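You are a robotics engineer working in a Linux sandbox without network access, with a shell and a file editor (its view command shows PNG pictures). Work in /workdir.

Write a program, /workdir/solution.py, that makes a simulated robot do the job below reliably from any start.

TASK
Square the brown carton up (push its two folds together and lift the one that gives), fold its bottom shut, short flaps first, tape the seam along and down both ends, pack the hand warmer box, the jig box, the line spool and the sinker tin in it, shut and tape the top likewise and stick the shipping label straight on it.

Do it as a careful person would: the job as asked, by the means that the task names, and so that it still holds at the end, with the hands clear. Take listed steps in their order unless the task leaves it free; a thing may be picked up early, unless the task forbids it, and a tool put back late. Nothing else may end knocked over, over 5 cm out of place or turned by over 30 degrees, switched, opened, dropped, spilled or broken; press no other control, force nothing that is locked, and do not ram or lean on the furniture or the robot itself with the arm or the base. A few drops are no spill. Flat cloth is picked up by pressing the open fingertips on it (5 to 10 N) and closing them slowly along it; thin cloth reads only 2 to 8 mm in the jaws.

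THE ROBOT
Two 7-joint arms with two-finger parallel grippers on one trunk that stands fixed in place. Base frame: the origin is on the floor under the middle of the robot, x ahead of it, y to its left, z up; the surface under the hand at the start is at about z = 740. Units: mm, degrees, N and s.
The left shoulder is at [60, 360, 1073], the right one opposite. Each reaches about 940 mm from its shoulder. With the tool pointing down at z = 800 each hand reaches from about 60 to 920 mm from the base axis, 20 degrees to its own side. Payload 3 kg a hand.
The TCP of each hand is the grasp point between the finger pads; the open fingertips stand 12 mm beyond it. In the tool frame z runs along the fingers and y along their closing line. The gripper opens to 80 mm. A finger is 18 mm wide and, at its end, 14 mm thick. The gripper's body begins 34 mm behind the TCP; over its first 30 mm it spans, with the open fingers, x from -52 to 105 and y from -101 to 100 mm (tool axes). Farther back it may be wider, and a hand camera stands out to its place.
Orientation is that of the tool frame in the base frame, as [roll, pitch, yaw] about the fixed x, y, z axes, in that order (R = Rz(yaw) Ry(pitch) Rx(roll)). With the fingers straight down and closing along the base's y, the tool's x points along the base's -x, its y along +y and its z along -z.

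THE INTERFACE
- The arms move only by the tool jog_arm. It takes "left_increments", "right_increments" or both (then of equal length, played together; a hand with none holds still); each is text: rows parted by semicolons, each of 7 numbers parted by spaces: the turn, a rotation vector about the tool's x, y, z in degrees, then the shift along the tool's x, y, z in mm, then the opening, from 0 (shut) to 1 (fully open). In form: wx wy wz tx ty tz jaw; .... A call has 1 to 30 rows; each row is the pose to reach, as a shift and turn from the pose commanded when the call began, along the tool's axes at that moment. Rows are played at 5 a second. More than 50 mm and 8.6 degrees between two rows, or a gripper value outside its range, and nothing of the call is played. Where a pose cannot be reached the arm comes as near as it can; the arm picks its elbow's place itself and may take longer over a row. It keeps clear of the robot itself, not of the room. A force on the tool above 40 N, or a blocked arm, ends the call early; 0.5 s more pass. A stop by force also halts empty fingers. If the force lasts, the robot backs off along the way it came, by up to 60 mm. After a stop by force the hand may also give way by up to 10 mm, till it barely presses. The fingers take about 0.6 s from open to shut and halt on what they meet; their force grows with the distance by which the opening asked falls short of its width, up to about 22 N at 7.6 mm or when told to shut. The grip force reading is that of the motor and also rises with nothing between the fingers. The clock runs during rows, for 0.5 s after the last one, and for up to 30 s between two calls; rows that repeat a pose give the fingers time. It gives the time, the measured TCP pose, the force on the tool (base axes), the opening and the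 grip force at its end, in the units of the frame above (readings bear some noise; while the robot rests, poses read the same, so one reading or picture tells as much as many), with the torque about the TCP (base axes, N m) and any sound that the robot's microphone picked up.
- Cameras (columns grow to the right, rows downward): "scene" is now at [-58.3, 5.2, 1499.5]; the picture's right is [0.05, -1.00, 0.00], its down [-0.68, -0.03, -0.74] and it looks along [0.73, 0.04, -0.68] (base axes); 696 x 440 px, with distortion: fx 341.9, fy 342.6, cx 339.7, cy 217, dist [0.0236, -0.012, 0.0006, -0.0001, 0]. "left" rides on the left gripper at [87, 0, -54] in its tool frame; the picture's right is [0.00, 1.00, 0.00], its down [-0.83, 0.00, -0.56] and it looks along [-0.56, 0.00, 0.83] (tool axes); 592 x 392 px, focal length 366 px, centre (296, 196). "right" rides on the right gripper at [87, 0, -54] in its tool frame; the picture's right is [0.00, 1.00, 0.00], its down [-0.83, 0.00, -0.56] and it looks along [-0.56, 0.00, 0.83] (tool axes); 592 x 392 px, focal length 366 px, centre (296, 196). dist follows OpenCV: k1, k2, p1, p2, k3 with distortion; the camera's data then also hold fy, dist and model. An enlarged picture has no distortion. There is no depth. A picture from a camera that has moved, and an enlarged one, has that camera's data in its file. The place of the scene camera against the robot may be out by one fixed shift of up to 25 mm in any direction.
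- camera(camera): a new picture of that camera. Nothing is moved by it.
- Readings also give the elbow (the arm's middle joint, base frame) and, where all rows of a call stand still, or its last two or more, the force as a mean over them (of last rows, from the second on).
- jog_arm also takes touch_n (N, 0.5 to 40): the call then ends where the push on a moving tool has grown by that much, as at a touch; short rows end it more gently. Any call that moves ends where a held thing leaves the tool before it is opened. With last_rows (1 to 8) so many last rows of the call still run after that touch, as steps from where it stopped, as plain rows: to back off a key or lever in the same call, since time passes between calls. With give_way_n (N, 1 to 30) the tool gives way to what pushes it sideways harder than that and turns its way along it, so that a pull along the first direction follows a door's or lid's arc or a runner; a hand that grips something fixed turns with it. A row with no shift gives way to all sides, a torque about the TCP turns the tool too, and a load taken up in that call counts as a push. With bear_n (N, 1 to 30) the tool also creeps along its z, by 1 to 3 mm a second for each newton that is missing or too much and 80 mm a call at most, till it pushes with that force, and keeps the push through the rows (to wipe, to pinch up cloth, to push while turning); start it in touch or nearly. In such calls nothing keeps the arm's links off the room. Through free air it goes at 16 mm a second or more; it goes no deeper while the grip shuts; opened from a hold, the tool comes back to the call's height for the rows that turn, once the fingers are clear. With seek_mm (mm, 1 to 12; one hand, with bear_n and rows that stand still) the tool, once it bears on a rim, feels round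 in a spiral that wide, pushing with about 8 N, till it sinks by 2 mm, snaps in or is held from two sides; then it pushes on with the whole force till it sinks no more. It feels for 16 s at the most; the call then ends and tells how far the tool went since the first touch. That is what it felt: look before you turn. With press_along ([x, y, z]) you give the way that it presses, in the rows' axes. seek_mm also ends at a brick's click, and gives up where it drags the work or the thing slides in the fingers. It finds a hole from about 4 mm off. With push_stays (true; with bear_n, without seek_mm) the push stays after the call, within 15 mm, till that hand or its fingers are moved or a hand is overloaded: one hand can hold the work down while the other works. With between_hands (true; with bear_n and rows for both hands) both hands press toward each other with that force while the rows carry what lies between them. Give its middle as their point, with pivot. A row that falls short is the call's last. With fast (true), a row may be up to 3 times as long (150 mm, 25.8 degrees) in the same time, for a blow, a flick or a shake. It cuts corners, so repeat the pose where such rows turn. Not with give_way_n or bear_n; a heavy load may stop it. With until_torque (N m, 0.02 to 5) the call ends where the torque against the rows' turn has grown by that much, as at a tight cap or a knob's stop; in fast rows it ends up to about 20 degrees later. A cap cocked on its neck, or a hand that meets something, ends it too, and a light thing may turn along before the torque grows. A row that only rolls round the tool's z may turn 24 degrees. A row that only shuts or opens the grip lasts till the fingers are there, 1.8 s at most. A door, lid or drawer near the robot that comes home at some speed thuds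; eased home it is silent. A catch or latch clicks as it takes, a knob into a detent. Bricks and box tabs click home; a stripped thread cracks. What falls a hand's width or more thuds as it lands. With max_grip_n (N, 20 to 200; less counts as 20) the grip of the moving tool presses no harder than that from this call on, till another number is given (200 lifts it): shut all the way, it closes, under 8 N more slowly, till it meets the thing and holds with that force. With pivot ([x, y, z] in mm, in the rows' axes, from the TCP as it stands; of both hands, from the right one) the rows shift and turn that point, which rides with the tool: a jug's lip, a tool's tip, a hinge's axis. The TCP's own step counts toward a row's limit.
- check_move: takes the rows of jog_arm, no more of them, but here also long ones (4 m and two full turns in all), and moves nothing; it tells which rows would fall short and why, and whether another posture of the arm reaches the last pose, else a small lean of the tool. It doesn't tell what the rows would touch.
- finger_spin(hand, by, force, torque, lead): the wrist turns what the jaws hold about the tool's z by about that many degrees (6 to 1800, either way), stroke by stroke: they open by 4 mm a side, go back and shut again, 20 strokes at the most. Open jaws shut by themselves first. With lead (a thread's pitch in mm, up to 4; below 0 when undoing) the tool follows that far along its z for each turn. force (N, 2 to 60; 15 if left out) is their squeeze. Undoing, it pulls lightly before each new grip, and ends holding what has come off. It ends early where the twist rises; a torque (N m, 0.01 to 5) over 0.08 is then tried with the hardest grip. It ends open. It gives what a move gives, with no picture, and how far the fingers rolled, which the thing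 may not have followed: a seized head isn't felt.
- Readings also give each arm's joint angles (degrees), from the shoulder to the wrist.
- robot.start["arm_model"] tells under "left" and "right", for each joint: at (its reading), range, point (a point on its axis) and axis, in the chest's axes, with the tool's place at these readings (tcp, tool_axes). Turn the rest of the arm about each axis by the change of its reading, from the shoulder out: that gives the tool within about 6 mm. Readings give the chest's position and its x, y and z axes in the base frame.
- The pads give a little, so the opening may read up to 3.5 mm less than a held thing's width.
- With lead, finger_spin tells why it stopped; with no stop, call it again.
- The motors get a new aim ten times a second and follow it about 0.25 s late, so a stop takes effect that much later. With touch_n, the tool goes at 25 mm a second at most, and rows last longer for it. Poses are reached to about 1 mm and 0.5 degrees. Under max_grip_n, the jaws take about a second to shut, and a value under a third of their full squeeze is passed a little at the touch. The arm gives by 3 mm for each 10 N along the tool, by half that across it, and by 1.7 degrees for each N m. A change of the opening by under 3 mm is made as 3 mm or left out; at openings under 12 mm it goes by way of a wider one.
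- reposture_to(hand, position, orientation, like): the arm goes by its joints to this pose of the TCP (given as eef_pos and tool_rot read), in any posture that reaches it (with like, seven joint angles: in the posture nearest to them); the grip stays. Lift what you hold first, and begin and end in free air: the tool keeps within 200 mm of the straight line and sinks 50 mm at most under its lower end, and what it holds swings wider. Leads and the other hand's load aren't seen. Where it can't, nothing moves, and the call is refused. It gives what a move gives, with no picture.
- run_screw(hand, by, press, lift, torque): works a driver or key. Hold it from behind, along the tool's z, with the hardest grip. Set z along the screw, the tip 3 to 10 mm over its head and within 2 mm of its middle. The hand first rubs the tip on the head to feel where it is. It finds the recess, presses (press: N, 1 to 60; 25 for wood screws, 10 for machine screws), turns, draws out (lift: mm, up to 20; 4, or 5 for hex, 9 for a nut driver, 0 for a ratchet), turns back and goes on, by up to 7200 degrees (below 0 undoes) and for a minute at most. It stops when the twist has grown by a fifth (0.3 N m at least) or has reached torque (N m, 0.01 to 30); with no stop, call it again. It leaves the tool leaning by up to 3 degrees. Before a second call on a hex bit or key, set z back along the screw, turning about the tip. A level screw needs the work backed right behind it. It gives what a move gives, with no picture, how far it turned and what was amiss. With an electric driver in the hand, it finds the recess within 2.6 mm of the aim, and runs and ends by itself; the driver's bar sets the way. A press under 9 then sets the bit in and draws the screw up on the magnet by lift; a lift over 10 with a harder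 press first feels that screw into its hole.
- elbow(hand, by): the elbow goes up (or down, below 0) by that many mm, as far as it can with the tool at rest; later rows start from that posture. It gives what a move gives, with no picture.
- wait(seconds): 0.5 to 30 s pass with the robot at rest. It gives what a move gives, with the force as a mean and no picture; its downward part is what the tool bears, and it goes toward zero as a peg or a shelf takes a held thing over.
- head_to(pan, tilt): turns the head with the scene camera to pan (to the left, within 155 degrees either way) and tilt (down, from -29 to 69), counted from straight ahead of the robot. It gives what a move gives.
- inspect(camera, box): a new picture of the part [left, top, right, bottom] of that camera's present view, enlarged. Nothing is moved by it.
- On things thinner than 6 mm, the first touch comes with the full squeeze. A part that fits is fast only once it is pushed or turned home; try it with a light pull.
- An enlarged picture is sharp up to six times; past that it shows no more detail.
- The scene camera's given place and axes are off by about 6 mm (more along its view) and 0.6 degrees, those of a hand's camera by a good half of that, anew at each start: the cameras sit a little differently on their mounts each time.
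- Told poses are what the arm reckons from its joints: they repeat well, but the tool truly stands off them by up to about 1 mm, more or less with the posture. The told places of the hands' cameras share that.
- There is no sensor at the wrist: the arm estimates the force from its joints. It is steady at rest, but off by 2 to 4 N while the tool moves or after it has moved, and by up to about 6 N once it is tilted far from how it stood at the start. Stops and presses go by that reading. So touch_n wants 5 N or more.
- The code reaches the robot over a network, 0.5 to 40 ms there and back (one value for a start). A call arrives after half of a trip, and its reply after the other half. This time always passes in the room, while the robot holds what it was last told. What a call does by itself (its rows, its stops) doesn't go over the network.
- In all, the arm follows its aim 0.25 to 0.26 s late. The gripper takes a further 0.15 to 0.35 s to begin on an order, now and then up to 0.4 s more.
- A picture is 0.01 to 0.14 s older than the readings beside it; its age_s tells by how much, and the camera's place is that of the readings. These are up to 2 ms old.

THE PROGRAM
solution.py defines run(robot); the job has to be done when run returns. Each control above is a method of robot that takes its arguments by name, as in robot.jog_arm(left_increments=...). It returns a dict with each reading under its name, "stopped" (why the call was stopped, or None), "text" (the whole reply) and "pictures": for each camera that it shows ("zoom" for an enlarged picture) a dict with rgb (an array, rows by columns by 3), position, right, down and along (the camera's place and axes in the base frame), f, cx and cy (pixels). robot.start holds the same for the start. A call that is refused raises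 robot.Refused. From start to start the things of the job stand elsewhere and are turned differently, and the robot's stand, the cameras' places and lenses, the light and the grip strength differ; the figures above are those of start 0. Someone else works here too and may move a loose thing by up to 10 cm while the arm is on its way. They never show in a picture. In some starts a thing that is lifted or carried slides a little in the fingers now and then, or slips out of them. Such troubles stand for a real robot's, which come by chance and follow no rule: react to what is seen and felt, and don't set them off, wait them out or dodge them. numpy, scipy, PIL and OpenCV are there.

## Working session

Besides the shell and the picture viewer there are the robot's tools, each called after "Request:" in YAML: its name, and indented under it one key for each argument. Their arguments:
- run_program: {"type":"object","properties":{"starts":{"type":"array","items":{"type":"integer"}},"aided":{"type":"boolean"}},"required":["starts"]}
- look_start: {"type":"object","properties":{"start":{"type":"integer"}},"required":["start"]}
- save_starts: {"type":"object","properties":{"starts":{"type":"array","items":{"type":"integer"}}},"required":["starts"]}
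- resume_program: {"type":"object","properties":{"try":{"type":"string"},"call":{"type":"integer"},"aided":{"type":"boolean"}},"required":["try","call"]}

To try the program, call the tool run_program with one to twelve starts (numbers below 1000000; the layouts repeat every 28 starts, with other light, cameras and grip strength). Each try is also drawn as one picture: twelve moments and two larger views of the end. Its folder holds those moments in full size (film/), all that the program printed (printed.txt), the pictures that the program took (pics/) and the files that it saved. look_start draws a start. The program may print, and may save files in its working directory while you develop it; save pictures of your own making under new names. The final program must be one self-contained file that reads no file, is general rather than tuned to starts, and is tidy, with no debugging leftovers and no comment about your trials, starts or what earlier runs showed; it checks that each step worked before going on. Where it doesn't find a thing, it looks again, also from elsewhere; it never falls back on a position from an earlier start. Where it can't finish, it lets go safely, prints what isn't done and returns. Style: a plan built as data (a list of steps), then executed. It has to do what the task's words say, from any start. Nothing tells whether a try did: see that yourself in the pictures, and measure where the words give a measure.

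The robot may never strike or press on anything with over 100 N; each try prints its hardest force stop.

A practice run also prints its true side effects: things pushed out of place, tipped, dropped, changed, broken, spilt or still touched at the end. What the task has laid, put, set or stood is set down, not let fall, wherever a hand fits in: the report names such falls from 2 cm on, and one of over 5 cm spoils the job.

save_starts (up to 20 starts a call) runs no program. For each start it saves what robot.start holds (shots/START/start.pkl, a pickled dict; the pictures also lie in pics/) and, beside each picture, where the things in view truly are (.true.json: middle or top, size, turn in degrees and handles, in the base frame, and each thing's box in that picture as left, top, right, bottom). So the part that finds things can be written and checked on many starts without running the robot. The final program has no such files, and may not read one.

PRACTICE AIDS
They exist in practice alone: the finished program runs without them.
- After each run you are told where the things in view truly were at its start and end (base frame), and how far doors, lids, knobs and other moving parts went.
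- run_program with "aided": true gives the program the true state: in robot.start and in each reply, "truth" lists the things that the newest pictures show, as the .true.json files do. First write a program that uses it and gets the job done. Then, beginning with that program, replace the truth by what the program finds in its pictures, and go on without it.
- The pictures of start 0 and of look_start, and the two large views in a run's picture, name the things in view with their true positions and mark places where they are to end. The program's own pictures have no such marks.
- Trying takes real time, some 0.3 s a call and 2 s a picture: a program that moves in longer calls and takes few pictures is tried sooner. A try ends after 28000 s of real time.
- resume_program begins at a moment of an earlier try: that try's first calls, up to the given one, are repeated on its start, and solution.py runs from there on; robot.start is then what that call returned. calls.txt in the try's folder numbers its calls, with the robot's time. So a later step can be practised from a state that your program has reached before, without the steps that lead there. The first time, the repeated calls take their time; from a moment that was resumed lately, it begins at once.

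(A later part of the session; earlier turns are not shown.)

```bash
cd /workdir; cat src/c_seeing.py
```

```text
# ---------------------------------------------------------------- seeing

# Ranges of hue, saturation and value, once the picture is tinted so that the table has its colour.
TABLE_COLOUR = vec(98, 135, 124)
COLOURS = {
    "table": ((149, 178), (0.18, 0.42), (0.14, 0.85)),
    "card": ((25, 41), (0.30, 0.64), (0.14, 1.0)),
    "amber": ((27, 40), (0.64, 1.0), (0.2, 1.0)),
    "orange": ((13, 28), (0.58, 1.0), (0.25, 9.0)),
    "red": ((-20, 12), (0.33, 1.0), (0.2, 9.0)),
    "yellow": ((42, 64), (0.45, 1.0), (0.25, 9.0)),
    "green": ((95, 143), (0.2, 1.0), (0.12, 9.0)),
    "blue": ((200, 235), (0.38, 1.0), (0.15, 1.0)),
    "white": ((-60, 300), (0.0, 0.24), (0.68, 9.0)),
    "dark": ((-60, 300), (0.0, 0.17), (0.0, 0.33))}


class View:
    """A picture sorted into colours, with the place of its camera."""

    def __init__(self, camera, picture, tint):
        self.camera, self.f = camera, picture["f"]
        self.centre = vec(picture["cx"], picture["cy"])
        self.told = Pose(vec(*picture["position"]),
                         np.column_stack([picture[axis] for axis in ("right", "down", "along")]))
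        self.correct(np.zeros(6))
        rgb = cv2.GaussianBlur(np.float32(picture["rgb"]) / 255, (0, 0), 0.8)
        self.size = vec(rgb.shape[1], rgb.shape[0])
        hue, saturation, value = cv2.split(cv2.cvtColor(rgb, cv2.COLOR_RGB2HSV))
        teal = (hue > 135) & (hue < 200) & (saturation > 0.17) & (saturation < 0.45) & (value > 0.25)
        if tint is None or teal.mean() > 0.2:
            tint = TABLE_COLOUR / 255 / np.median(rgb[teal], 0) if teal.any() else np.ones(3)
        self.tint = tint
        self.hsv = cv2.cvtColor(rgb * np.float32(tint), cv2.COLOR_RGB2HSV)
        self.hsv[..., 0] = (self.hsv[..., 0] + 60) % 360 - 60

    def correct(self, error):
        """Takes the camera to be shifted and turned so from where it is told to be."""
        self.p = self.told.p + self.told.R @ error[:3]
        self.R = self.told.R @ Rotation.from_rotvec(error[3:], degrees=True).as_matrix()

    def hide(self, centres, radii):
        """Blanks out what balls cover."""
        depths = self.depth(centres)
        for pixel, depth, radius in zip(self.project(centres), depths, radii):
            if depth > radius + 15:
                cv2.circle(self.hsv, tuple(np.int32(pixel).tolist()), int(self.f * (radius + 2) / depth),
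                           (0, -1, -1), -1)

    def mask(self, *colours):
        return np.any([cv2.inRange(self.hsv, *np.float32(COLOURS[colour]).T.copy()) > 0
                       for colour in colours], 0)

    def depth(self, points):
        return (points - self.p) @ self.R[:, 2]

    def project(self, points):
        local = (points - self.p) @ self.R
        return self.centre + self.f * local[..., :2] / np.maximum(local[..., 2:], 5)

    def shows(self, point, border=0):
        pixel = self.project(point)
        return self.depth(point) > 30 and (pixel > border).all() and (pixel < self.size - border).all()

    def saturation(self, points):
        columns, rows = np.clip(self.project(np.array(points)), 0, self.size - 1).astype(int).T
        return np.median(self.hsv[rows, columns, 1])

    def on_level(self, pixels, z):
        """Where the rays of pixels meet a level plane."""
        rays = ((pixels - self.centre) / self.f) @ self.R[:, :2].T + self.R[:, 2]
        return self.p + rays * (z - self.p[2]) / np.minimum(rays[..., 2:], -1e-3)

    def blobs(self, colours, z, least):
        """Middles, on a level, of the patches of these colours, the largest first."""
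        count, _, stats, middles = cv2.connectedComponentsWithStats(np.uint8(self.mask(*colours)))
        points = self.on_level(middles[1:] + 0.5, z)
        areas = stats[1:, cv2.CC_STAT_AREA] * (self.depth(points) / self.f) ** 2
        return [points[k] for k in np.argsort(-areas) if areas[k] > least]


class Looks(NamedTuple):
    """The colours of a thing, and those that can only be beside it."""
    own: tuple
    beside: tuple = ("table",)


class Canvas:
    """The part of a view round some points, on which outlines are drawn and scored."""

    def __init__(self, view, looks, points, border, grain):
        self.view = view
        pixel = max(view.depth(points.mean(0)), 30) / view.f
        pixels = view.project(points)
        self.low = np.clip(pixels.min(0) - border / pixel, 0, view.size - 2).astype(int)
        high = np.clip(pixels.max(0) + border / pixel, self.low + 2, view.size).astype(int)
        size = np.maximum(np.round((high - self.low) * min(1, pixel / grain)), 2).astype(int)
        self.scale = size / (high - self.low)
        self.area = pixel ** 2 / self.scale.prod()
        self.own, self.beside = (
            cv2.resize(np.float32(view.mask(*colours)[self.low[1]:high[1], self.low[0]:high[0]]),
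                       tuple(size.tolist()), interpolation=cv2.INTER_AREA) for colours in looks)
        self.weights = cv2.GaussianBlur(self.own - self.beside, (0, 0), 1.0).ravel() * self.area / 255

    def draw(self, solids):
        pixels = (self.view.project(np.concatenate(solids)) - self.low) * self.scale - 0.5
        pixels = np.int32(np.clip(pixels, -2000, 2000) * 16)
        cover, first = np.zeros(self.own.shape, np.uint8), 0
        for solid in solids:
            cv2.fillConvexPoly(cover, cv2.convexHull(pixels[first:first + len(solid)]), 255, cv2.LINE_AA, 4)
            first += len(solid)
        return cover

    def tally(self, solids):
        """Areas: in all, of the own colours and of the wrong ones within the outline."""
        inside = cv2.erode(self.draw(solids), np.ones((3, 3), np.uint8)) > 200
        return vec(inside.sum(), self.own[inside].sum(), self.beside[inside].sum()) * self.area


class Fit(NamedTuple):
    """Values of a model; the shares of its outline that show its own colours and wrong ones."""
    values: np.ndarray
    score: float
    seen: float
    wrong: float


def fit(views, looks, model, starts, steps, grain, stiffness=0.0):
    """The values for which the outline of model(values), a list of convex solids, fits the views best.

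    The search goes from coarse to fine; stiffness draws each value toward that of the first start."""
    steps, prior = vec(*steps), vec(*starts[0])
    starts = [vec(*start) for start in starts]
    for coarseness, keep in ((3.0, 4), (1.0, 1)):
        points = np.concatenate([solid for start in starts for solid in model(start)])
        canvases = [Canvas(view, looks, points, 30 * coarseness, grain * coarseness) for view in views]

        def loss(values):
            solids = model(values)
            return (np.sum(stiffness * ((values - prior) / steps) ** 2)
                    - sum(canvas.weights @ canvas.draw(solids).ravel() for canvas in canvases))

        def descend(start, reach):
            simplex = np.vstack([np.zeros(len(steps)), np.eye(len(steps))]) * reach
            found = minimize(lambda shift: loss(start + shift * steps), simplex[0], method="Nelder-Mead",
                             options=dict(initial_simplex=simplex, xatol=0.02 * coarseness, fatol=math.inf))
            return start + found.x * steps

        starts = [descend(descend(start, coarseness), -coarseness / 2)
                  for start in sorted(starts, key=loss)[:keep]]
        starts = [min(starts, key=loss)]
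    area, own, wrong = sum(canvas.tally(model(starts[0])) for canvas in canvases)
    return Fit(starts[0], -loss(starts[0]), own / max(area, 1), wrong / max(area, 1))


def block(low, high):
    return np.array(list(itertools.product(*zip(low, high))), float)


def drum(x, y, radius, low, high):
    ring = [(x + radius * cosd(angle), y + radius * sind(angle)) for angle in range(0, 360, 15)]
    return np.array([(*point, z) for point in ring for z in (low, high)])


def set_at(solids, p, R):
    return [p + solid @ R.T for solid in solids]


def yawed(angle):
    return np.array([[cosd(angle), -sind(angle), 0], [sind(angle), cosd(angle), 0], [0, 0, 1]])


def item_solids(item):
    half = vec(item.length, item.width, item.height) / 2
    return [drum(0, 0, half[0], -half[2], half[2]) if item.round else block(-half, half)]


def slab(ends, reach, normal):
    """A piece of card: its inner face goes by reach from the edge between ends."""
    face = np.vstack([ends, ends + reach])
    return np.vstack([face, face + normal * 3.5])


def carton_solids(upper, lower, corner=90.0):
    """Walls and flaps of the standing carton; flap angles go far, left, near, right, inward from upright."""
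    slant = vec(150 * cosd(corner), -150 * sind(corner), 0)
    edges = [X * along + slant * side / 2 for along, side in ((100, 1), (-100, 1), (-100, -1), (100, -1))]
    solids = []
    for k, (start, end) in enumerate([(0, 1), (3, 0), (2, 3), (1, 2)]):
        ends = np.array([edges[start], edges[end]])
        out = heading(bearing(ends[1] - ends[0]) + 90)
        crease = (SHORT_CREASE if k % 2 else LONG_CREASE) * Z
        solids.append(slab(ends - LONG_CREASE * Z, 2 * LONG_CREASE * Z, out))
        for sign, angle in ((1, upper[k]), (-1, lower[k])):
            solids.append(slab(ends + crease * sign, (Z * sign * cosd(angle) - out * sind(angle)) * FLAP,
                               Z * sign * sind(angle) + out * cosd(angle)))
    return solids


def carton_model(z, values):
    """The carton at x, y, yaw, with the angle of its corners and of its four upper flaps."""
    x, y, yaw, corner, *upper = values
    solids = carton_solids(upper, [90 * (z == UPRIGHT)] * 4, corner)
    if z != LYING:
        return set_at(solids, vec(x, y, z), yawed(yaw))
    middle = vec(x, y, TABLE + 3.5 + 75 * sind(corner)) - heading(yaw) * 75 * cosd(corner)
    return set_at(solids, middle, yawed(yaw) @ vec((1, 0, 0), (0, 0, -1), (0, 1, 0)))


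class Kind(NamedTuple):
    """A rigid thing as the cameras see it: its middle's height, where its colour is thickest, how it rests."""
    solids: list
    looks: Looks
    z: float
    turns: range = range(1)
    patch: np.ndarray = np.zeros(3)
    rest: np.ndarray = np.eye(3)

    def tipped(self, rest, height):
        return Kind(set_at(self.solids, 0, rest), self.looks, TABLE + height, range(0, 360, 30), rest @ self.patch, rest)


GUN, FEEDER, LABEL, CARTON = "tape gun", "label feeder", "shipping label", "carton"
CARD = Looks(("card",))
KINDS = {name: Kind(item_solids(item), Looks((item.colour,)), TABLE + item.height / 2,
                    range(1) if item.round else range(0, 180, 30)) for name, item in ITEMS.items()}
KINDS[GUN] = Kind([block((-153, -28.5, -16), (-24, -8, 11)), drum(36, 8.7, 36, 22, 23)],
                  Looks(("blue",), ("table", "amber")), TABLE + 29, range(0, 360, 20), vec(36, 8.7, 23))
KINDS[FEEDER] = Kind([block((-59, -60, -37.5), (59, 60, 37.5))], Looks(("dark",)), TABLE + 37.5, range(0, 90, 20))
KINDS[LABEL] = Kind([block((-LABEL_LENGTH / 2, -LABEL_WIDTH / 2, 0), (LABEL_LENGTH / 2, LABEL_WIDTH / 2, 0))],
                    Looks(("white",), ("table", "dark")), LABEL_HEIGHT, range(0, 360, 90))


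def rests(name):
    """The ways in which a thing can come to rest after a fall, the usual one first."""
    kind = KINDS[name]
    if name == GUN:
        roll = drum(37, 7.5, 55, -24, 24)
        kind = kind._replace(solids=[kind.solids[0], roll[roll[:, 1] > 10]], looks=Looks(("blue", "amber", "orange")))
        return [kind] + [kind.tipped(rot(X, roll) @ rot(Z, nod), height)
                         for roll, nod, height in ((90, 6.6, 46), (-90, 21, 63), (180, 0, 29))]
    if name not in ITEMS:
        return [kind]
    item = ITEMS[name]
    return [kind, kind.tipped(rot(X, 90), item.width / 2), kind.tipped(rot(Y, 90), item.length / 2)][:3 - item.round]


def fit_rigid(views, kind, spots):
    def model(values):
        return set_at(kind.solids, vec(values[0], values[1], kind.z), yawed(values[2]))
    return fit(views, kind.looks, model, [(*spot.p[:2], spot.yaw) for spot in spots], (5, 5, 4), 1.0, (0, 0, 0.2))


def fit_kind(views, kind, spots):
    """The place of a rigid thing, searched from the given ones; None if it doesn't show there."""
    found = spots and views and fit_rigid(views, kind, spots)
    if not found or found.wrong > 0.07 or found.seen < 0.08:
        return None
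    return Spot(vec(*found.values[:2], kind.z), found.values[2])


def table_outline(view):
    """The table's top, a little short of its edges."""
    contours, _ = cv2.findContours(np.uint8(view.mask("table")), cv2.RETR_EXTERNAL, cv2.CHAIN_APPROX_SIMPLE)
    pixels = cv2.convexHull(max(contours, key=cv2.contourArea))[:, 0] + 0.5
    points = view.on_level(pixels, TABLE)
    return np.float32(points[:, :2] + (14, 0))


def leaflet_box(view):
    """The leaflet's board: it leans back from the longest edge where white stands on the table."""
    rows, columns = np.nonzero(view.mask("white")[:-4] & view.mask("table")[4:])
    points = view.on_level(np.column_stack([columns, rows + 2.0]), TABLE)
    best = (0, 0, None)
    for yaw in range(-40, 41):
        ahead = points @ heading(yaw)
        for offset in np.unique(np.round(ahead / 8)) * 8:
            near = np.abs(ahead - offset) < 8
            best = max(best, (near.sum(), yaw, near), key=lambda line: line[0])
    count, yaw, near = best
    if count < 150:
        return []
    low, high = np.percentile(points[near] @ rot(Z, yaw), (4, 96), axis=0)
    R = rot(Z, yaw) @ rot(Y, 17)
    return [Box(rot(Z, yaw) @ (low + high) / 2 + R @ vec(20, 0, 200), R, vec(25, (high - low)[1] / 2 + 25, 200))]


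def camera_errors(sightings):
    """Errors of the cameras' places and the things' places that best explain (view, name, point) sightings."""
    cameras = sorted({view.camera for view, _, _ in sightings})
    names = sorted({name for _, name, _ in sightings})
    pixels = [view.project(point) for view, _, point in sightings]
    places = np.array([np.median([point for _, seen, point in sightings if seen == name], 0) for name in names])
    spread = np.concatenate([[15] * 3 + [0.5] * 3 if camera == "scene" else [3] * 3 + [0.3] * 3
                             for camera in cameras])

    def misses(values):
        errors, shifts = values[:len(spread)].reshape(-1, 6), values[len(spread):].reshape(-1, 2)
        found = [values[:len(spread)] / spread]
        for (view, name, _), pixel in zip(sightings, pixels):
            view.correct(errors[cameras.index(view.camera)])
            k = names.index(name)
            found.append((view.on_level(pixel, places[k, 2]) - places[k])[:2] - shifts[k])
        return np.concatenate(found)

    values = np.zeros(len(spread) + 2 * len(names))
    for loss in ("linear", "soft_l1", "cauchy"):
        values = least_squares(misses, values, loss=loss, f_scale=1.5).x
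    misses(values)
    return dict(zip(cameras, values[:len(spread)].reshape(-1, 6)))


class Eyes:
    """Takes pictures and turns them into views."""

    def __init__(self, mover):
        self.mover, self.robot = mover, mover.robot
        self.errors = {camera: np.zeros(6) for camera in ("scene", *HANDS)}
        self.frames = {camera: View(camera, self.robot.start["pictures"][camera], None) for camera in self.errors}

    def view(self, camera, picture):
        view = View(camera, picture, self.frames[camera].tint)
        view.correct(self.errors[camera])
        for hand in HANDS:
            centres, radii = ARMS[hand].balls(self.mover.joints(hand), hand_balls(self.mover.gap(hand) / 80))
            view.hide(centres[0], radii)
        return view

    def whole(self, camera):
        self.frames[camera] = self.view(camera, self.robot.camera(camera=camera)["pictures"][camera])
        return self.frames[camera]

    def turn_head(self, pan, tilt):
        self.mover.note(self.robot.head_to(pan=pan, tilt=tilt))
        self.whole("scene")

    def frame_now(self, camera):
        """The camera's whole view as it stands now, without a new picture."""
        view = copy.copy(self.frames[camera])
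        if camera in HANDS:
            hand = self.mover.measured(camera)
            view.p, view.R = hand.p + hand.R @ CAMERA.p, hand.R @ CAMERA.R
        return view

    def zoom(self, camera, point, radius):
        """An enlarged view of a ball round a point."""
        view = self.frame_now(camera)
        half = np.clip(radius * view.f / max(view.depth(point), 30), 40, None) * vec(1.3, 1)
        half = np.minimum(half, view.size / 2)
        middle = np.clip(view.project(point), half, view.size - half)
        box = [int(value) for value in (*(middle - half), *(middle + half))]
        return self.view(camera, self.robot.inspect(camera=camera, box=box)["pictures"]["zoom"])

    def look(self, point, radius, cameras=("scene", *HANDS)):
        """Views of a place from those cameras that face it."""
        return [self.zoom(camera, point, radius) for camera in cameras
                if self.frame_now(camera).shows(point, 10)]
```

```bash
cd /workdir; cat src/d_job.py; cat src/f_run.py src/z_aid.py src/z_run.py
```

```text
# ---------------------------------------------------------------- knowing where things are

class Form(NamedTuple):
    """How the carton is: its middle's height, its corners' angle and its upper flaps' angles."""
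    z: float
    corner: float = 90.0
    long: float = 0.0
    short: float = 0.0


FLAT = Form(LYING, 2.0)
TABLE_MIDDLE = vec(720, -180, TABLE)


class Bench:
    """The things on the table, kept up to date by looking."""

    def __init__(self, robot):
        self.mover = Mover(robot)
        self.eyes = Eyes(self.mover)
        self.table = None
        self.spots, self.tipped = {}, {}
        self.carton, self.form, self.flaps = None, FLAT, np.zeros(4)
        self.expected, self.heading_for, self.extent = FLAT, None, None

    def on_table(self, point):
        """How far a point is from the table's edges."""
        return cv2.pointPolygonTest(self.table, (float(point[0]), float(point[1])), True)

    @staticmethod
    def boxes(name, spot):
        if name in ITEMS:
            return item_boxes(ITEMS[name], spot)
        return {GUN: gun_boxes, FEEDER: feeder_boxes, LABEL: label_boxes}[name](spot)

    def note(self, name, spot):
        self.spots[name], boxes = spot, self.boxes(name, spot)
        if name in self.tipped:
            turn = yawed(spot.yaw) @ self.tipped[name].rest @ yawed(-spot.yaw)
            middle = spot.level(KINDS[name].z).p
            boxes = [Box(spot.p + turn @ (box.centre - middle), turn @ box.R, box.half) for box in boxes]
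        self.mover.obstacles[name] = boxes

    def forget(self, name):
        for known in (self.spots, self.tipped, self.mover.obstacles):
            known.pop(name, None)

    def patches(self, kind, views):
        return [point for view in views for point in view.blobs(kind.looks.own, kind.z + kind.patch[2], 150)[:12]
                if self.on_table(point) > 0]

    def locate(self, name, views):
        """Finds a thing where it was, or else anywhere in the views; False if they don't show it."""
        kind = self.tipped.get(name, KINDS[name])
        if name == LABEL:
            feeder = self.spots[FEEDER]
            guesses = [Spot(feeder.p - heading(feeder.yaw + turn) * 26, feeder.yaw + turn)
                       for turn in (0, 90, 180, 270)]
        else:
            guesses = [Spot(point - yawed(yaw) @ kind.patch, yaw)
                       for point in self.patches(kind, views)[:6] for yaw in kind.turns]
        spot = fit_kind(views, kind, ([self.spots[name]] if name in self.spots else []) + guesses)
        if spot:
            before = self.spots.get(name, spot).yaw
            self.note(name, spot._replace(yaw=before + wrap(spot.yaw - before, kind.turns.stop)))
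        return bool(spot)

    def look_from(self, hand, target, yaw, distance, slants=(15, 30, 45)):
        """Takes a hand's camera to where it sees a point, as near to the asked way as the arm allows."""
        poses = [look_pose(target, yaw + turn, distance, slant)
                 for turn in (0, 25, -25, 50, -50, 80, -80) for slant in slants]
        margins = []
        for pose in poses:
            room = gap_to(placed(self.mover.tool_balls(hand), pose.p, pose.R), self.mover.boxes())
            margins.append(min(self.mover.choose(**{hand: [pose]})[0], room - 25))
            if margins[-1] > 10:
                break
        self.mover.begin(**{hand: [poses[int(np.argmax(margins))]]})
        return self.eyes.whole(hand)

    def outlooks(self):
        """Views of the table from the head, and then from the hands above it."""
        self.mover.park(*HANDS)
        yield [self.eyes.zoom("scene", TABLE_MIDDLE, 480)]
        for y in (200, 0, -250, -550):
            hand = HANDS[y < -100]
            for x in (760, 560):
                yield [self.look_from(hand, vec(x, y, TABLE), 0, 450)]

    def find(self, name):
        """Searches the table for a thing's colour, and looks closely at what has it."""
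        for views in self.outlooks():
            for point in self.patches(KINDS[name], views)[:2]:
                if self.examine(name, point):
                    return
        raise Trouble("the %s is nowhere to be seen" % name)

    def examine(self, name, point):
        """Tells from two sides whether a thing is near a point, and how it rests there."""
        views = [self.look_from(HANDS[int(point[1] < -100)], point, yaw, 360, (25, 40)) for yaw in (50, -50)]
        if name == LABEL:
            return self.locate(name, views)
        points = [point] + [near for near in self.patches(KINDS[name], views) if math.dist(near, point) < 120][:4]
        kinds = rests(name)
        fits = [fit_rigid(views, kind, [Spot(point - yawed(yaw) @ kind.patch, yaw)
                                        for point in points for yaw in kind.turns]) for kind in kinds]
        best = int(np.argmax([found.score * (1.05 if k == 0 else 1) for k, found in enumerate(fits)]))
        if DEV: print('rests',*['%.0f/%.2f/%.2f'%f[1:] for f in fits],end=' ')
        if fits[best].wrong > 0.07 or fits[best].seen < 0.2:
            return False
        self.forget(name)
        if best:
            self.tipped[name] = kinds[best]
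        self.note(name, Spot(vec(*fits[best].values[:2], kinds[best].z), wrap(fits[best].values[2])))
        return True

    def glance(self):
        """Notes the things that have been moved since they were last seen."""
        views = [self.eyes.zoom("scene", TABLE_MIDDLE, 480)]
        for name, spot in list(self.spots.items()):
            if self.locate(name, views) and np.linalg.norm(self.spots[name].p - spot.p) < 8:
                self.note(name, spot)

    def fit_carton(self, views, form, spots, firm=0.0):
        flaps = self.flaps if form == self.form else [form.long, form.short] * 2
        loose = form.z != LYING and form.long < 80
        stiffness = (firm, firm, firm, 5 if form.z == LYING else 200) + (15 if loose else 2000,) * 4
        return fit(views, CARD, lambda values: carton_model(form.z, values),
                   [(*spot.p[:2], spot.yaw, form.corner, *flaps) for spot in spots],
                   (5, 5, 2, 2, 5, 5, 5, 5), 1.5, stiffness)

    def note_carton(self, form, values):
        x, y, yaw, corner, *flaps = values
        self.carton = Spot(vec(x, y, form.z), wrap(yaw - 100, 180) + 100)
        self.form, self.flaps = form._replace(corner=corner), vec(*flaps)
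        self.expected = self.form
        self.block_carton(form.z, values)

    def block_carton(self, z, values):
        """Keeps the arms off the carton; between spread flaps they may come down to its rim."""
        solids = carton_model(z, values)
        self.extent = box_round(np.concatenate(solids), yawed(values[2]))
        flaps = [box_round(flap, frame(flap[2] - flap[0], x=flap[1] - flap[0])) for flap in solids[1::3]]
        walls = box_round(np.concatenate(solids[::3]), yawed(values[2]))
        self.mover.obstacles[CARTON] = [walls, *flaps] if max(values[4:]) < -20 else [self.extent]

    def expect(self, form, spot=None):
        """Tells what the next move is to make of the carton."""
        self.expected, self.heading_for = form, (spot or self.carton).level(form.z)

    def arrive(self):
        """Takes it that the move did so, till the next look."""
        spot, form = self.heading_for, self.expected
        self.block_carton(form.z, (*spot.p[:2], spot.yaw, form.corner, *[form.long, form.short] * 2))

    def see_carton(self):
        """Measures the carton, with the hands out of the way, as it was or as it was to become."""
        self.mover.park(*HANDS)
        spots = [self.heading_for, self.carton]
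        views = self.eyes.look((spots[0].p + spots[1].p) / 2 + Z * 30, 260)
        if not self.settle_carton(views, spots):
            views = [self.eyes.zoom("scene", TABLE_MIDDLE, 480), *map(self.eyes.whole, HANDS)]
            spots = [Spot(point + heading(yaw) * 75 * cosd(self.form.corner), yaw)
                     for point in views[0].blobs(CARD.own, TABLE + 50, 15000) if self.on_table(point) > 0
                     for yaw in range(10, 190, 15)]
            if not (spots and self.settle_carton(views, spots)):
                raise Trouble("the carton isn't as it should be")
        return views

    def settle_carton(self, views, spots):
        """Notes the carton if it shows near one of the spots."""
        found, form = max(((self.fit_carton(views, form, spots), form) for form in {self.form, self.expected}),
                          key=lambda pair: pair[0].score)
        if DEV: self.mover.robot.say('fit %.0f %.2f %.3f'%found[1:])
        if found.wrong > 0.05 or found.seen < 0.5:
            return False
        self.note_carton(form, found.values)
        self.heading_for = self.carton
        return True

    def carton_unmoved(self):
        views = self.eyes.look(self.carton.p + Z * 30, 260)
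        x, y, yaw, *_ = self.fit_carton(views, self.form, [self.carton], 30).values
        return math.dist((x, y), self.carton.p[:2]) < 9 and abs(yaw - self.carton.yaw) < 4

    def find_flat_carton(self, views):
        guesses = [Spot(point + heading(yaw) * 75, yaw) for point in views[0].blobs(CARD.own, TABLE, 20000)
                   if self.on_table(point) > 50 for yaw in (70, 90, 110)]
        found = guesses and self.fit_carton(views, FLAT, guesses)
        if found and found.wrong < 0.05 and found.seen > 0.6:
            self.note_carton(FLAT, found.values)
            self.heading_for = self.carton
        return self.carton is not None

    def survey(self):
        """Finds everything, and learns how the cameras truly sit from seeing it from several sides."""
        mover, eyes = self.mover, self.eyes
        mover.obstacles["unseen"] = [standing_box(TABLE_MIDDLE, 0, 700, 1400, 90),
                                     standing_box(TABLE_MIDDLE + X * 360, 0, 300, 1400, 380)]
        mover.park(*HANDS)
        eyes.turn_head(-6, 44)
        views = [eyes.zoom("scene", TABLE_MIDDLE, 480)]
        self.table = table_outline(views[0])
        for name in KINDS:
            if not self.locate(name, views):
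                self.find(name)
        if not (self.find_flat_carton(views) or any(map(self.find_flat_carton, self.outlooks()))):
            raise Trouble("the carton is nowhere to be seen")
        mover.obstacles["leaflet"] = leaflet_box(views[0])
        del mover.obstacles["unseen"]
        items = np.mean([self.spots[name].p for name in ITEMS], 0)
        flat, gun = self.carton.at(-75).copy(), self.spots[GUN].p
        flat[2] = TABLE
        views += [eyes.zoom("scene", point, 220) for point in (items, flat, gun)]
        for hand, target, yaws in (("left", 0.7 * items + 0.3 * flat, (60, -80)),
                                   ("right", 0.8 * flat + 0.2 * items, (80, -60)), ("right", gun, (0,))):
            views += [self.look_from(hand, target, yaw, 400) for yaw in yaws]
            if hand == "left":
                mover.park(hand)
        eyes.errors.update(camera_errors([(view, *seen) for view in views for seen in self.sightings(view)]))
        for view in views:
            view.correct(eyes.errors[view.camera])
        self.table = table_outline(views[0])
        mover.obstacles["leaflet"] = leaflet_box(views[0])
        for name, spot in list(self.spots.items()):
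            self.locate(name, [view for view in views if view.shows(spot.p, 30)])
        self.note_carton(FLAT, self.fit_carton(views, FLAT, [self.carton]).values)

    def sightings(self, view):
        """Names and seeming places of the things that a view shows well."""
        for name, spot in self.spots.items():
            corners = np.vstack([box.corners() for box in self.boxes(name, spot)])
            if name != FEEDER and all(view.shows(corner) for corner in corners):
                seen = fit_kind([view], KINDS[name], [spot])
                if seen:
                    yield name, seen.p
        if np.mean([view.shows(corner) for corner in flat_box(self.carton).corners()]) > 0.7:
            found = self.fit_carton([view], FLAT, [self.carton])
            if found.wrong < 0.05:
                yield CARTON, vec(*found.values[:2], TABLE + 5)


def run(robot):
    job = Job(robot)
    for number, (title, action, *arguments) in enumerate(PLAN):
        for attempt in range(ATTEMPTS):
            try:
                if attempt:
                    job.recover()
                action(job, *arguments)
                break
            except (Trouble, robot.Refused) as trouble:
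                print("%s: %s" % (title, trouble))
        else:
            job.give_up()
            print("Not done: " + "; ".join(step[0] for step in PLAN[number:]))
            return
    job.mover.park(*HANDS)
    print("The carton is packed, taped and labelled.")


# ---- development only
class Log:
    STD=('time','left_','right_','left joints','right joints','chest','head pan','stops so far')
    def __init__(s,robot):
        s._r=robot; s.start=robot.start; s.Refused=robot.Refused; s.f=open('log.txt','w'); s.n=0; s.truth={}; s.hist=[]; s.mv={}; s.head=None; s.see(robot.start)
    def see(s,r):
        if 'truth' in r:
            t=r['truth']; t=t['things'] if isinstance(t,dict) else t
            for x in t:
                o=s.mv.setdefault(x['name'],x)
                if 'carton' not in x['name'] and 'centre' in x and x['name'] not in s.held() and (math.dist(o['centre'],x['centre'])>3 or abs(wrap(o['yaw']-x['yaw']))>3): s.mv[x['name']]=x; s.say('MOVED',x['name'],*x['centre'],x['yaw'])
            s.truth.update({x['name']:x for x in t}); s.now={x['name']:x for x in t}; s.hist.append((s.n,s.now))
    def held(s): return [{GUN:'blue tape gun'}.get(n,n) for n in s.job.held.values()] if 'job' in s.__dict__ else []
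    def recent(s):
        return {k:v for n,T in s.hist if n>s.n-3 for k,v in T.items()}
    def say(s,*a): s.f.write('# '+' '.join(str(x) for x in a)+'\n'); s.f.flush()
    def __getattr__(s,k):
        fn=getattr(s._r,k)
        def call(**kw):
            try: r=fn(**kw)
            except s.Refused as e:
                s.say('REFUSED',k,str(e)[:200]); raise
            s.n+=1; s.see(r)
            if k=='camera' and kw['camera']=='scene': s.head=r['pictures']['scene']
            f=lambda v,k=1:','.join('%.0f'%(x*k) for x in v)
            st=' '.join('%s %s F%s g%.0f'%(h[0].upper(),f(r[h+'_eef_pos']),f(r[h+'_contact_force']),r[h+'_finger_gap']) for h in ('left','right')) if 'left_eef_pos' in r else ''
            ex=''
            if k=='reposture_to': ex='%s q%s d%.0f'%(kw['hand'][0],f(kw['like']),np.abs(vec(*r[kw['hand']+'_joint angles'])-kw['like']).max())
            elif k=='jog_arm': ex=' '.join('%s%d q%s'%(h[0],kw[h+'_increments'].count(';')+1,f(r[h+'_joint angles'])) for h in HANDS if h+'_increments' in kw)
            else: ex=str(kw)
            s.f.write('%d t%.0f %s %s | %s | %s\n'%(s.n,r.get('time',0),k[:3],ex,st,' / '.join(l for l in r['text'].split('\n') if not l.startswith(s.STD))[:260])); s.f.flush()
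            return r
        return call
def st(m,tag=''):
    r=m.last; f=lambda v,k=1:','.join('%.0f'%(x*k) for x in v)
    print(tag,'#%d'%m.robot.n,*['%s %s F%s g%.1f'%(h[0].upper(),f(r[h+'_eef_pos']),f(r[h+'_contact_force']),r[h+'_finger_gap']) for h in HANDS],*[h[7:] for h in m.heard]); m.heard.clear()
def angles(T):
    out=[]
    for k,v in T.items():
        if 'now' in v and abs(v['now'])>1.5 and 'wall' not in k: out.append('%s=%.0f'%(''.join(w[0] for w in k.split()[2:]),v['now']))
    if 'brown carton inside' in T: out.append('in=%d,%d,%d/%d'%(*T['brown carton inside'].get('top'),T['brown carton inside'].get('yaw')))
    return ' '.join(sorted(out))
def dproj(pic,P):
    d=np.asarray(P,float)-vec(*pic['position']); z=d@vec(*pic['along'])
    return pic['cx']+pic['f']*(d@vec(*pic['right']))/z,pic['cy']+pic['f']*(d@vec(*pic['down']))/z
def peek(m,P,half=200):
    if not hasattr(m,'pic0'): m.pic0=m.robot.camera(camera='scene')['pictures']['scene']
    pic=m.pic0; u,v=dproj(pic,P); w=half*pic['f']/np.linalg.norm(P-vec(*pic['position'])); h=w*.64
    m.robot.inspect(camera='scene',box=[int(u-w),int(v-h),int(u+w),int(v+h)]); return m.robot.now

import pickle,traceback,time,os
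TN={GUN:'blue tape gun'}
class Dev(Job):
    def note(s,name,spot):
        Job.note(s,name,spot); t=s.mover.robot.now.get(TN.get(name,name)) if "now" in s.mover.robot.__dict__ else None
        if t: s.mover.robot.say('SEEN',name,(spot.p-t['centre']).round(1),round(wrap(spot.yaw-t['yaw']-90*(name in(LABEL,FEEDER)),KINDS[name].turns.stop),1))
    def note_carton(s,form,values):
        Job.note_carton(s,form,values); T=s.mover.robot.recent(); e=''
        t=T.get('brown carton')
        if t:
            o=vec(*t['centre']); a=Spot(o,t['yaw']%180)
            if form.z!=LYING: o=o+a.across*76.75*np.sign((s.carton.p-o)@a.across)
            e='err %s %.1f'%((s.carton.p-o)[:2].round(1),wrap(s.carton.yaw-a.yaw,180))
        msg='  C %s %s'%(' '.join('%.0f'%v for v in values),e)+' '+angles(T)
        s.mover.robot.say(msg)
KEEP=('table','spots','carton','form','flaps','expected','heading_for','site','gun_home','reserved','held','grasp','extent','gun_at_home','gun_seen','label_hold','packed','tipped')
def dump(v):
    if isinstance(v,tuple) and hasattr(v,'_fields'): return ('NT',type(v).__name__,[dump(x) for x in v])
    if isinstance(v,dict): return {k:dump(x) for k,x in v.items()}
    if isinstance(v,list): return [dump(x) for x in v]
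    return v
def undump(v):
    if isinstance(v,tuple) and len(v)==3 and isinstance(v[0],str) and v[0]=='NT': return globals()[v[1]](*[undump(x) for x in v[2]])
    if isinstance(v,dict): return {k:undump(x) for k,x in v.items()}
    if isinstance(v,list): return [undump(x) for x in v]
    return v
def run(robot):
    r=Log(robot); first=0
    if RESUME:
        S=undump(pickle.load(open(RESUME,'rb'))); first=S['k']; r.n=S['n']
        r.start=dict(robot.start,pictures=S['pics'])
    job=Dev(r); job.mover.job=job; r.job=job
    if RESUME:
        for a in ('carton','heading_for'):
            if S['job'][a] and S['job'][a].p[2]==794: S['job'][a]=S['job'][a].level(UPRIGHT)
        for a in ('form','expected'):
            if S['job'][a].z==794: S['job'][a]=S['job'][a]._replace(z=UPRIGHT)
        job.__dict__.update({a:b for a,b in S['job'].items() if b is not None}); job.mover.obstacles=S['obs']; job.mover.load=S['load']; job.mover.aim=S['aim']; job.eyes.errors=S['err']
        if job.carton: job.block_carton(job.form.z,(*job.carton.p[:2],job.carton.yaw,job.form.corner,*job.flaps))
        job.eyes.frames['scene']=View('scene',S['head'],None); job.eyes.frames['scene'].correct(S['err']['scene']); r.head=S['head']
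    for k,(title,action,*args) in enumerate(PLAN):
        if k<first: continue
        pickle.dump(dump(dict(k=k,n=r.n,job={a:getattr(job,a,None) for a in KEEP},obs=job.mover.obstacles,load=job.mover.load,aim=job.mover.aim,err=job.eyes.errors,pics=r.start['pictures'],head=r.head)),open('state%d.pkl'%k,'wb'))
        if k>LAST: break
        r.say('STEP',k,title); t0=time.time(); n0=r.n
        for attempt in range(TRIES):
            try:
                if attempt: job.recover()
                action(job,*args); break
            except (Trouble,robot.Refused) as e: print('  TROUBLE #%d'%r.n,title,e); r.say('TROUBLE',e)
            except Exception: print(traceback.format_exc()[-700:]); return
        else:
            if GIVEUP: job.give_up()
            return
        print('%d@%d'%(k,n0),*sorted(set(h[7:].replace('a ','') for h in job.mover.heard)),*([job.site.p[:2],round(job.site.yaw)] if k==1 else []),end='; '); job.mover.heard.clear()
_play=Mover.play
def _p(s,rows,touch):
    r=_play(s,rows,touch); j=getattr(s,'job',None)
    if j and j.held['right']==GUN and 'right' in rows and GUNLOG:
        c=j.carton; f=lambda h:(h.p+h.R@j.grasp.R.T@(ROLLER-j.grasp.p)-c.at(up=53))@np.column_stack([c.along,c.across,Z])
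        F=s.force('right')@np.column_stack([c.along,c.across,Z])
        if np.linalg.norm(f(s.aim['right']))<170: print('   ro',f(s.measured('right')).round(1),'aim',f(s.aim['right']).round(1),'F',F.round(1),'g',s.gap('right'),*[l[7:] for l in s.last['text'].split('\n') if l.startswith('heard')])
    return r
Mover.play=_p
GUNLOG=False; GIVEUP=False
DEV=True
```

```bash
cd /workdir; sed -n 1,340p src/e_work.py
```

```text
# ---------------------------------------------------------------- the work

SHORT_SPREAD, LONG_SPREAD = 80.0, 88.0


def work_scripts(site):
    """What the hands are to do at the place where the carton stands; spreading its flaps turns it a little."""
    inverted, upright = site.level(INVERTED), site.level(UPRIGHT)
    turned = upright._replace(yaw=site.yaw - 5)
    scripts = [packing_script(turned, item) for item in ITEMS.values()]
    scripts += [long_flaps_script(turned, -52), short_flaps_script(turned, -46),
                long_flaps_script(inverted), short_flaps_script(inverted),
                spread_script(upright, True, LONG_SPREAD), spread_script(upright, False, SHORT_SPREAD)]
    return scripts + [taping_script(carton, GUN_GRASP) for carton in (upright, inverted)]


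def carried(start, end, box=lambda spot: standing_box(spot.p, spot.yaw, 207, 200, 0)):
    """Balls for the ground that the carton passes over."""
    return np.vstack([footprint(box(start.toward(end, share))) for share in (0, 0.33, 0.67, 1)])


class Job(Bench):
    """The steps of the job. Each checks what it did, and can be tried again after Trouble."""

    def __init__(self, robot):
        super().__init__(robot)
        self.site = self.gun_home = None
        self.gun_at_home, self.gun_seen = True, np.zeros(3)
        self.reserved = np.zeros((0, 4))
        self.held, self.packed = dict.fromkeys(HANDS), set()
        self.grasp, self.label_hold = GUN_GRASP, None

    # ---- choosing places

    def margin(self, *scripts, enough=-math.inf):
        """The least margin of reach in the scripts; it stops at the first that hasn't enough."""
        least = math.inf
        for script in scripts:
            least = min(least, self.mover.choose(**outline(script))[0])
            if least < enough:
                break
        return least

    def fixtures(self):
        return [box for name in (FEEDER, LABEL, "leaflet") for box in self.mover.obstacles.get(name, ())]

    def first_fit(self, options, assess, enough, tries):
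        """The first option that assess gives enough, else the best of those tried; None is no try."""
        obstacles = self.mover.obstacles
        self.mover.obstacles = {name: obstacles.get(name, []) for name in (FEEDER, LABEL, "leaflet")}
        best = (-8, None)
        for option in options:
            worth = assess(option)
            if worth is not None:
                best, tries = max(best, (worth, option), key=lambda pair: pair[0]), tries - 1
                if worth >= enough or not tries:
                    break
        self.mover.obstacles = obstacles
        return best

    def standing_place(self, lying):
        """Margin and place, at the site or to the right of it, where the lying carton can be stood."""
        def assess(spot):
            if gap_to(carried(lying, spot), self.fixtures()) > 4:
                return self.margin(stand_script(lying, spot))
        return self.first_fit([self.site._replace(p=self.site.p - Y * shift).level(INVERTED)
                               for shift in (0, 45, 90)], assess, 5, 3)

    def lying_places(self, near):
        shifts = sorted(itertools.product(range(-50, 71, 30), range(-120, 61, 35)),
                        key=lambda shift: math.dist(shift, (25, -40)))
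        spots = [Spot(near.p + vec(*shift, 0), 95).level(LYING) for shift in shifts]
        return [spot for spot in spots if self.on_table(spot.p) > 70]

    def lying_place(self, carton, tries=12):
        """Margin and place for the carton to lie, half way through being turned over."""
        def assess(spot):
            script = tumble_script(carton.level(INVERTED), spot)
            if gap_to(np.vstack([sweep(script), carried(carton, spot)]), self.fixtures()) > 8:
                margin = self.margin(script)
                return margin if margin < -8 else min(margin, self.standing_place(spot)[0])
        return self.first_fit(self.lying_places(carton), assess, 5, tries)

    def squaring_place(self):
        """Where the flat carton is to be squared up, and how far off their middles its folds are pushed."""
        def assess(option):
            flat, offset = option
            room = squaring_room(flat, offset, first)
            if flat is now:
                return self.margin(squaring_script(flat, offset, first)) if gap_to(room, self.fixtures()) > 3 else None
            if gap_to(room, self.fixtures()) > 14 and gap_to(carried(now, flat, flat_box), self.fixtures()) > 0:
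                return min(self.margin(squaring_script(flat, offset, first), drag_script(now, flat)),
                           self.standing_place(flat.level(LYING))[0]) - 2

        now, first = self.carton.level(TABLE), self.form.corner * (self.form.corner > 8)
        places = [now._replace(p=now.at(*shift)) for shift in itertools.product(range(-200, 201, 20), range(-90, 61, 15))]
        places = sorted((flat for flat in places if not first and self.on_table(flat.p) > 90),
                        key=lambda flat: math.dist(flat.p, now.p))
        options = [(now, 0), (now, -15)] + [(flat, 0) for flat in places]
        option = self.first_fit(options, assess, 4, 40)[1]
        if not option:
            raise Trouble("there is no room to square the carton up")
        return (*option, option[0] is not now)

    def choose_site(self):
        """Picks where the carton is to stand, and reserves the room that the work will take."""
        model = np.vstack([*map(sweep, work_scripts(Spot(np.zeros(3), 0))),
                           footprint(standing_box((0, 0), 0, 230, 180, 0))])
        model = model[model[:, 2] - model[:, 3] < TABLE + 130]

        def assess(site):
            if self.on_table(site.p) < 105 or gap_to(placed(model, site.p, yawed(site.yaw)), self.fixtures()) < 12:
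                return None
            self.site = site
            margin = self.margin(*work_scripts(site), enough=0)
            return margin if margin < 0 else min(margin, self.lying_place(site, 5)[0] + 3)

        def awkwardness(site):
            x, y, _ = site.p
            return math.hypot((x - 590) / 60, (y + 60) / 80, max(0, 135 - self.on_table(site.p)) / 20)

        sites = [Spot(vec(x, y, 0), np.interp(x, [590, 680], [118, 125]))
                 for x in range(530, 701, 10) for y in range(-160, 41, 20)]
        self.site = self.first_fit(sorted(sites, key=awkwardness), assess, 7, 25)[1]
        lying = self.site and self.lying_place(self.site)[1]
        if not lying:
            raise Trouble("there is no place to work on the carton")
        self.gun_home = self.spots[GUN]
        self.reserved = np.vstack([
            placed(model, self.site.p, yawed(self.site.yaw)), carried(self.carton, self.site),
            sweep(tumble_script(self.site.level(INVERTED), lying)), carried(self.site, lying),
            footprint(lying_box(lying)), footprint(carton_box(self.site.level(UPRIGHT), spread=75))])

    def free_spot(self, name, avoid):
        """A near place for a thing that is out of the way and leaves room for the fingers."""
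        now = self.spots.get(name) or Spot(self.mover.aim[self.hand_for(name)].p, 0).level(KINDS[name].z)
        others = [(box, 75 if key in ITEMS else 125) for key, boxes in self.mover.obstacles.items()
                  if key not in (name, CARTON) for box in boxes]
        shoulder = ARMS[self.hand_for(name)].shoulder
        yaws = (self.gun_home.yaw,) if name == GUN else (0, 90)
        spots = [Spot(vec(x, y, now.p[2]), yaw) for x in range(400, 881, 20) for y in range(-860, 501, 20)
                 for yaw in yaws if 380 < math.dist((x, y), shoulder[:2]) < 770]
        for spot in sorted(spots, key=lambda spot: math.dist(spot.p, now.p)):
            boxes = self.boxes(name, spot)
            if (all(box.distance(spot.p) > room for box, room in others)
                    and all(self.on_table(corner) > 15 for box in boxes for corner in box.corners())
                    and self.is_clear(name, spot, avoid, 20)):
                return spot
        raise Trouble("there is no free place for the %s" % name)

    # ---- taking and putting

    @staticmethod
    def hand_for(name):
        return "right" if name == GUN else "left"

    def grasps(self, name, spot, rolls=(0,)):
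        if name == GUN:
            return [gun_grasp_pose(spot, self.grasp).opened(0.6)]
        item = ITEMS[name]
        return [item_grasp(item, spot, turn, roll) for roll in rolls
                for turn in range(0, 360, 30 if item.round else 180)]

    @staticmethod
    def hand_room(pose, boxes):
        """The gap between obstacles and a hand that comes straight down to a pose."""
        balls = placed(hand_balls(pose.jaw), pose.p, pose.R)
        return gap_to(np.vstack([balls + (0, 0, up, 0) for up in range(0, 131, 26)]), boxes)

    def best_grasp(self, name, poses):
        """Worth and index of the pose with room for the hand, within easy reach, and upright if it can be."""
        hand, boxes = self.hand_for(name), self.mover.boxes(ignore=(name,))
        carton = self.mover.obstacles[CARTON]
        worths = [min(self.hand_room(pose, boxes), self.hand_room(pose, carton) / 2, 8) * 3
                  - 50 * abs(pose.R[2, 1]) - angle_between(pose.R, DOWN) / 30 for pose in poses]
        return max((worths[k] + min(self.mover.choose(**{hand: [poses[k].raised(130), poses[k]]})[0], 15), k)
                   for k in np.argsort(worths)[::-1][:8])

    def is_clear(self, name, spot, avoid, gap):
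        """Whether a thing there is out of the way, and can be taken while the carton stands open."""
        spread = [carton_box(self.site.level(UPRIGHT), 58, 62)]
        return (gap_to(avoid, self.boxes(name, spot)) > gap
                and max(self.hand_room(pose, spread) for pose in self.grasps(name, spot)) > gap + 10)

    def holds(self, hand):
        name = self.held[hand]
        width = 22 if name == GUN else ITEMS[name].width if name in ITEMS else 0
        return abs(self.mover.gap(hand) - width) < 6

    def check_hold(self, hand):
        if not self.holds(hand):
            raise Trouble("the %s isn't in the fingers" % self.held[hand])

    def topple(self, name):
        """Lays a thing that has landed on its edge flat again."""
        hand, spot, kind = self.hand_for(name), self.spots[name], self.tipped[name]
        way = -yawed(spot.yaw) @ kind.rest @ Z
        solid = set_at(kind.solids, spot.p, yawed(spot.yaw))[-1]
        top = vec(*solid.mean(0)[:2], solid[:, 2].max())
        scripts = [topple_script(hand, top, way * sign, np.ptp(solid @ way)) for sign in (1, -1)[:1 + (name != GUN)]]
        self.mover.perform(max(scripts, key=lambda script: min(
            self.margin(script), gap_to(sweep(script), self.mover.boxes(ignore=(name,))))))
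        if not self.examine(name, top + way * 40):
            self.forget(name)

    def approach(self, name):
        """Brings the open hand close over a thing, looking on the way; its grasp, or None if it isn't there."""
        mover, hand, rolls = self.mover, self.hand_for(name), (0, -9, 9, -16, 16)
        if name not in self.spots:
            self.find(name)
        if name in self.tipped:
            return self.topple(name)

        def stays(within):
            spot = self.spots[name]
            if not self.locate(name, [self.eyes.whole(hand)]):
                self.forget(name)
                return False
            return math.dist(self.spots[name].p, spot.p) < within and abs(self.spots[name].yaw - spot.yaw) < within

        choice = self.best_grasp(name, self.grasps(name, self.spots[name], rolls))[1]
        grasp = self.grasps(name, self.spots[name], rolls)[choice]
        mover.begin(**{hand: [grasp.raised(170 if name == GUN else 130), grasp]})
        if not stays(12):
            return None
        spot = self.spots[name]
        grasp = self.grasps(name, spot, rolls)[choice]
        mover.move(**{hand: [grasp.raised(100), grasp.raised(40)]}, step=30)
        if not stays(8):
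            mover.shift(hand, Z * 100)
            return None
        self.note(name, spot)
        return grasp

    def take(self, name):
        mover, hand = self.mover, self.hand_for(name)
        if self.held[hand] == name:
            return
        self.grasp = GUN_GRASP
        grasp = next(filter(None, (self.approach(name) for _ in range(5))), None)
        if not grasp:
            raise Trouble("the %s doesn't stay where it is" % name)
        if mover.move(**{hand: [grasp]}, touch=9):
            raise Trouble("a finger came down on something beside the %s" % name)
        mover.grip(**{hand: 0.0})
        self.held[hand] = name
        self.check_hold(hand)
        if name == GUN:
            self.gun_home = self.spots[GUN] if self.gun_at_home else self.gun_home
            self.gun_at_home, self.gun_seen = False, self.see_gun()
        self.forget(name)
        mover.load[hand] = gun_load(self.grasp) if name == GUN else item_load(ITEMS[name])
        mover.shift(hand, Z * 30, step=8)
        mover.shift(hand, Z * 100, step=25)
        self.check_hold(hand)

    def let_go(self, hand, jaw):
        self.mover.grip(**{hand: jaw})
        self.held[hand] = self.mover.load[hand] = None

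    def put(self, name, spot):
        mover, hand = self.mover, self.hand_for(name)
        poses = self.grasps(name, spot)
        pose = poses[self.best_grasp(name, poses)[1]]
        shut = pose.opened(0.0)
        mover.begin(**{hand: [shut.raised(130), shut]})
        self.check_hold(hand)
        mover.move(**{hand: [shut.raised(30)]}, step=25)
        mover.move(**{hand: [shut.raised(-1)]}, touch=8)
        self.let_go(hand, pose.jaw)
        self.note(name, spot)
        mover.shift(hand, Z * 40, step=15)
        mover.shift(hand, Z * (130 if name == GUN else 90))
        if not self.locate(name, [self.eyes.whole(hand)]) or math.dist(self.spots[name].p, spot.p) > 25:
            raise Trouble("the %s isn't where it was put" % name)
        self.gun_at_home |= spot is self.gun_home

    def make_room(self, *balls):
        """Moves loose things out of the given room, and out of the room that is reserved."""
        avoid = np.vstack([self.reserved, *balls])
        for _ in range(8):
            names = [name for name in (*ITEMS, GUN) if name in self.spots
                     and not self.is_clear(name, self.spots[name], avoid, 5)]
            if not names:
                return
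            name = max(names, key=lambda name: self.best_grasp(name, self.grasps(name, self.spots[name]))[0])
            self.take(name)
            self.put(name, self.free_spot(name, np.vstack([avoid, footprint(self.extent)])))
        raise Trouble("things keep getting in the way")

    # ---- the carton

    def ready(self, script_for, form=None, spot=None):
        """Brings the hands to the start of a script and sees that the carton is still there."""
        for _ in range(3):
            script = script_for(self.carton)
            self.mover.begin(**outline(script))
            if self.carton_unmoved():
                self.expect(form or self.form, spot)
                return script[1:]
            self.see_carton()
        raise Trouble("the carton doesn't stay where it is")

    def rework(self, script_for, form=None, spot=None):
        """Plays a script on the carton, and looks at what came of it."""
        self.make_room(sweep(script_for(self.carton)))
        self.mover.perform(self.ready(script_for, form, spot), True)
        self.arrive()
        self.see_carton()

    def square_up(self):
        if self.form.corner > 80:
            return
        place, offset, elsewhere = self.squaring_place()
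        if elsewhere:
            self.make_room(carried(self.carton, place, flat_box), squaring_room(place, offset, 0))
            self.rework(lambda flat: drag_script(flat, place), spot=place)
            place, offset, elsewhere = self.squaring_place()
        if elsewhere:
            raise Trouble("the flat carton isn't where it can be squared up")
        first = self.form.corner * (self.form.corner > 8)
        self.make_room(squaring_room(place, offset, first))
        script = self.ready(lambda flat: squaring_script(flat, offset, first), Form(LYING))
        flat = self.carton.level(TABLE)
        self.mover.perform(script[:1], True)
        if not self.carton_unmoved():
            raise Trouble("the carton has been moved")
        self.mover.perform(script[1:3], True)
        if not self.mover.shift("right", flat.along * 28, touch=6, step=4):
            raise Trouble("the fingers missed the carton's folds")
        travel = (self.mover.aim["right"].p - fold_lift(flat, offset, first).p) @ flat.along
        self.mover.perform(raise_fold(flat, flat._replace(p=flat.at(travel + 9)), offset, first), True)
        self.arrive()
        self.see_carton()
        if not 80 < self.form.corner < 100:
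            raise Trouble("the carton's corners are at %.0f degrees" % self.form.corner)

    def stand(self, z):
```

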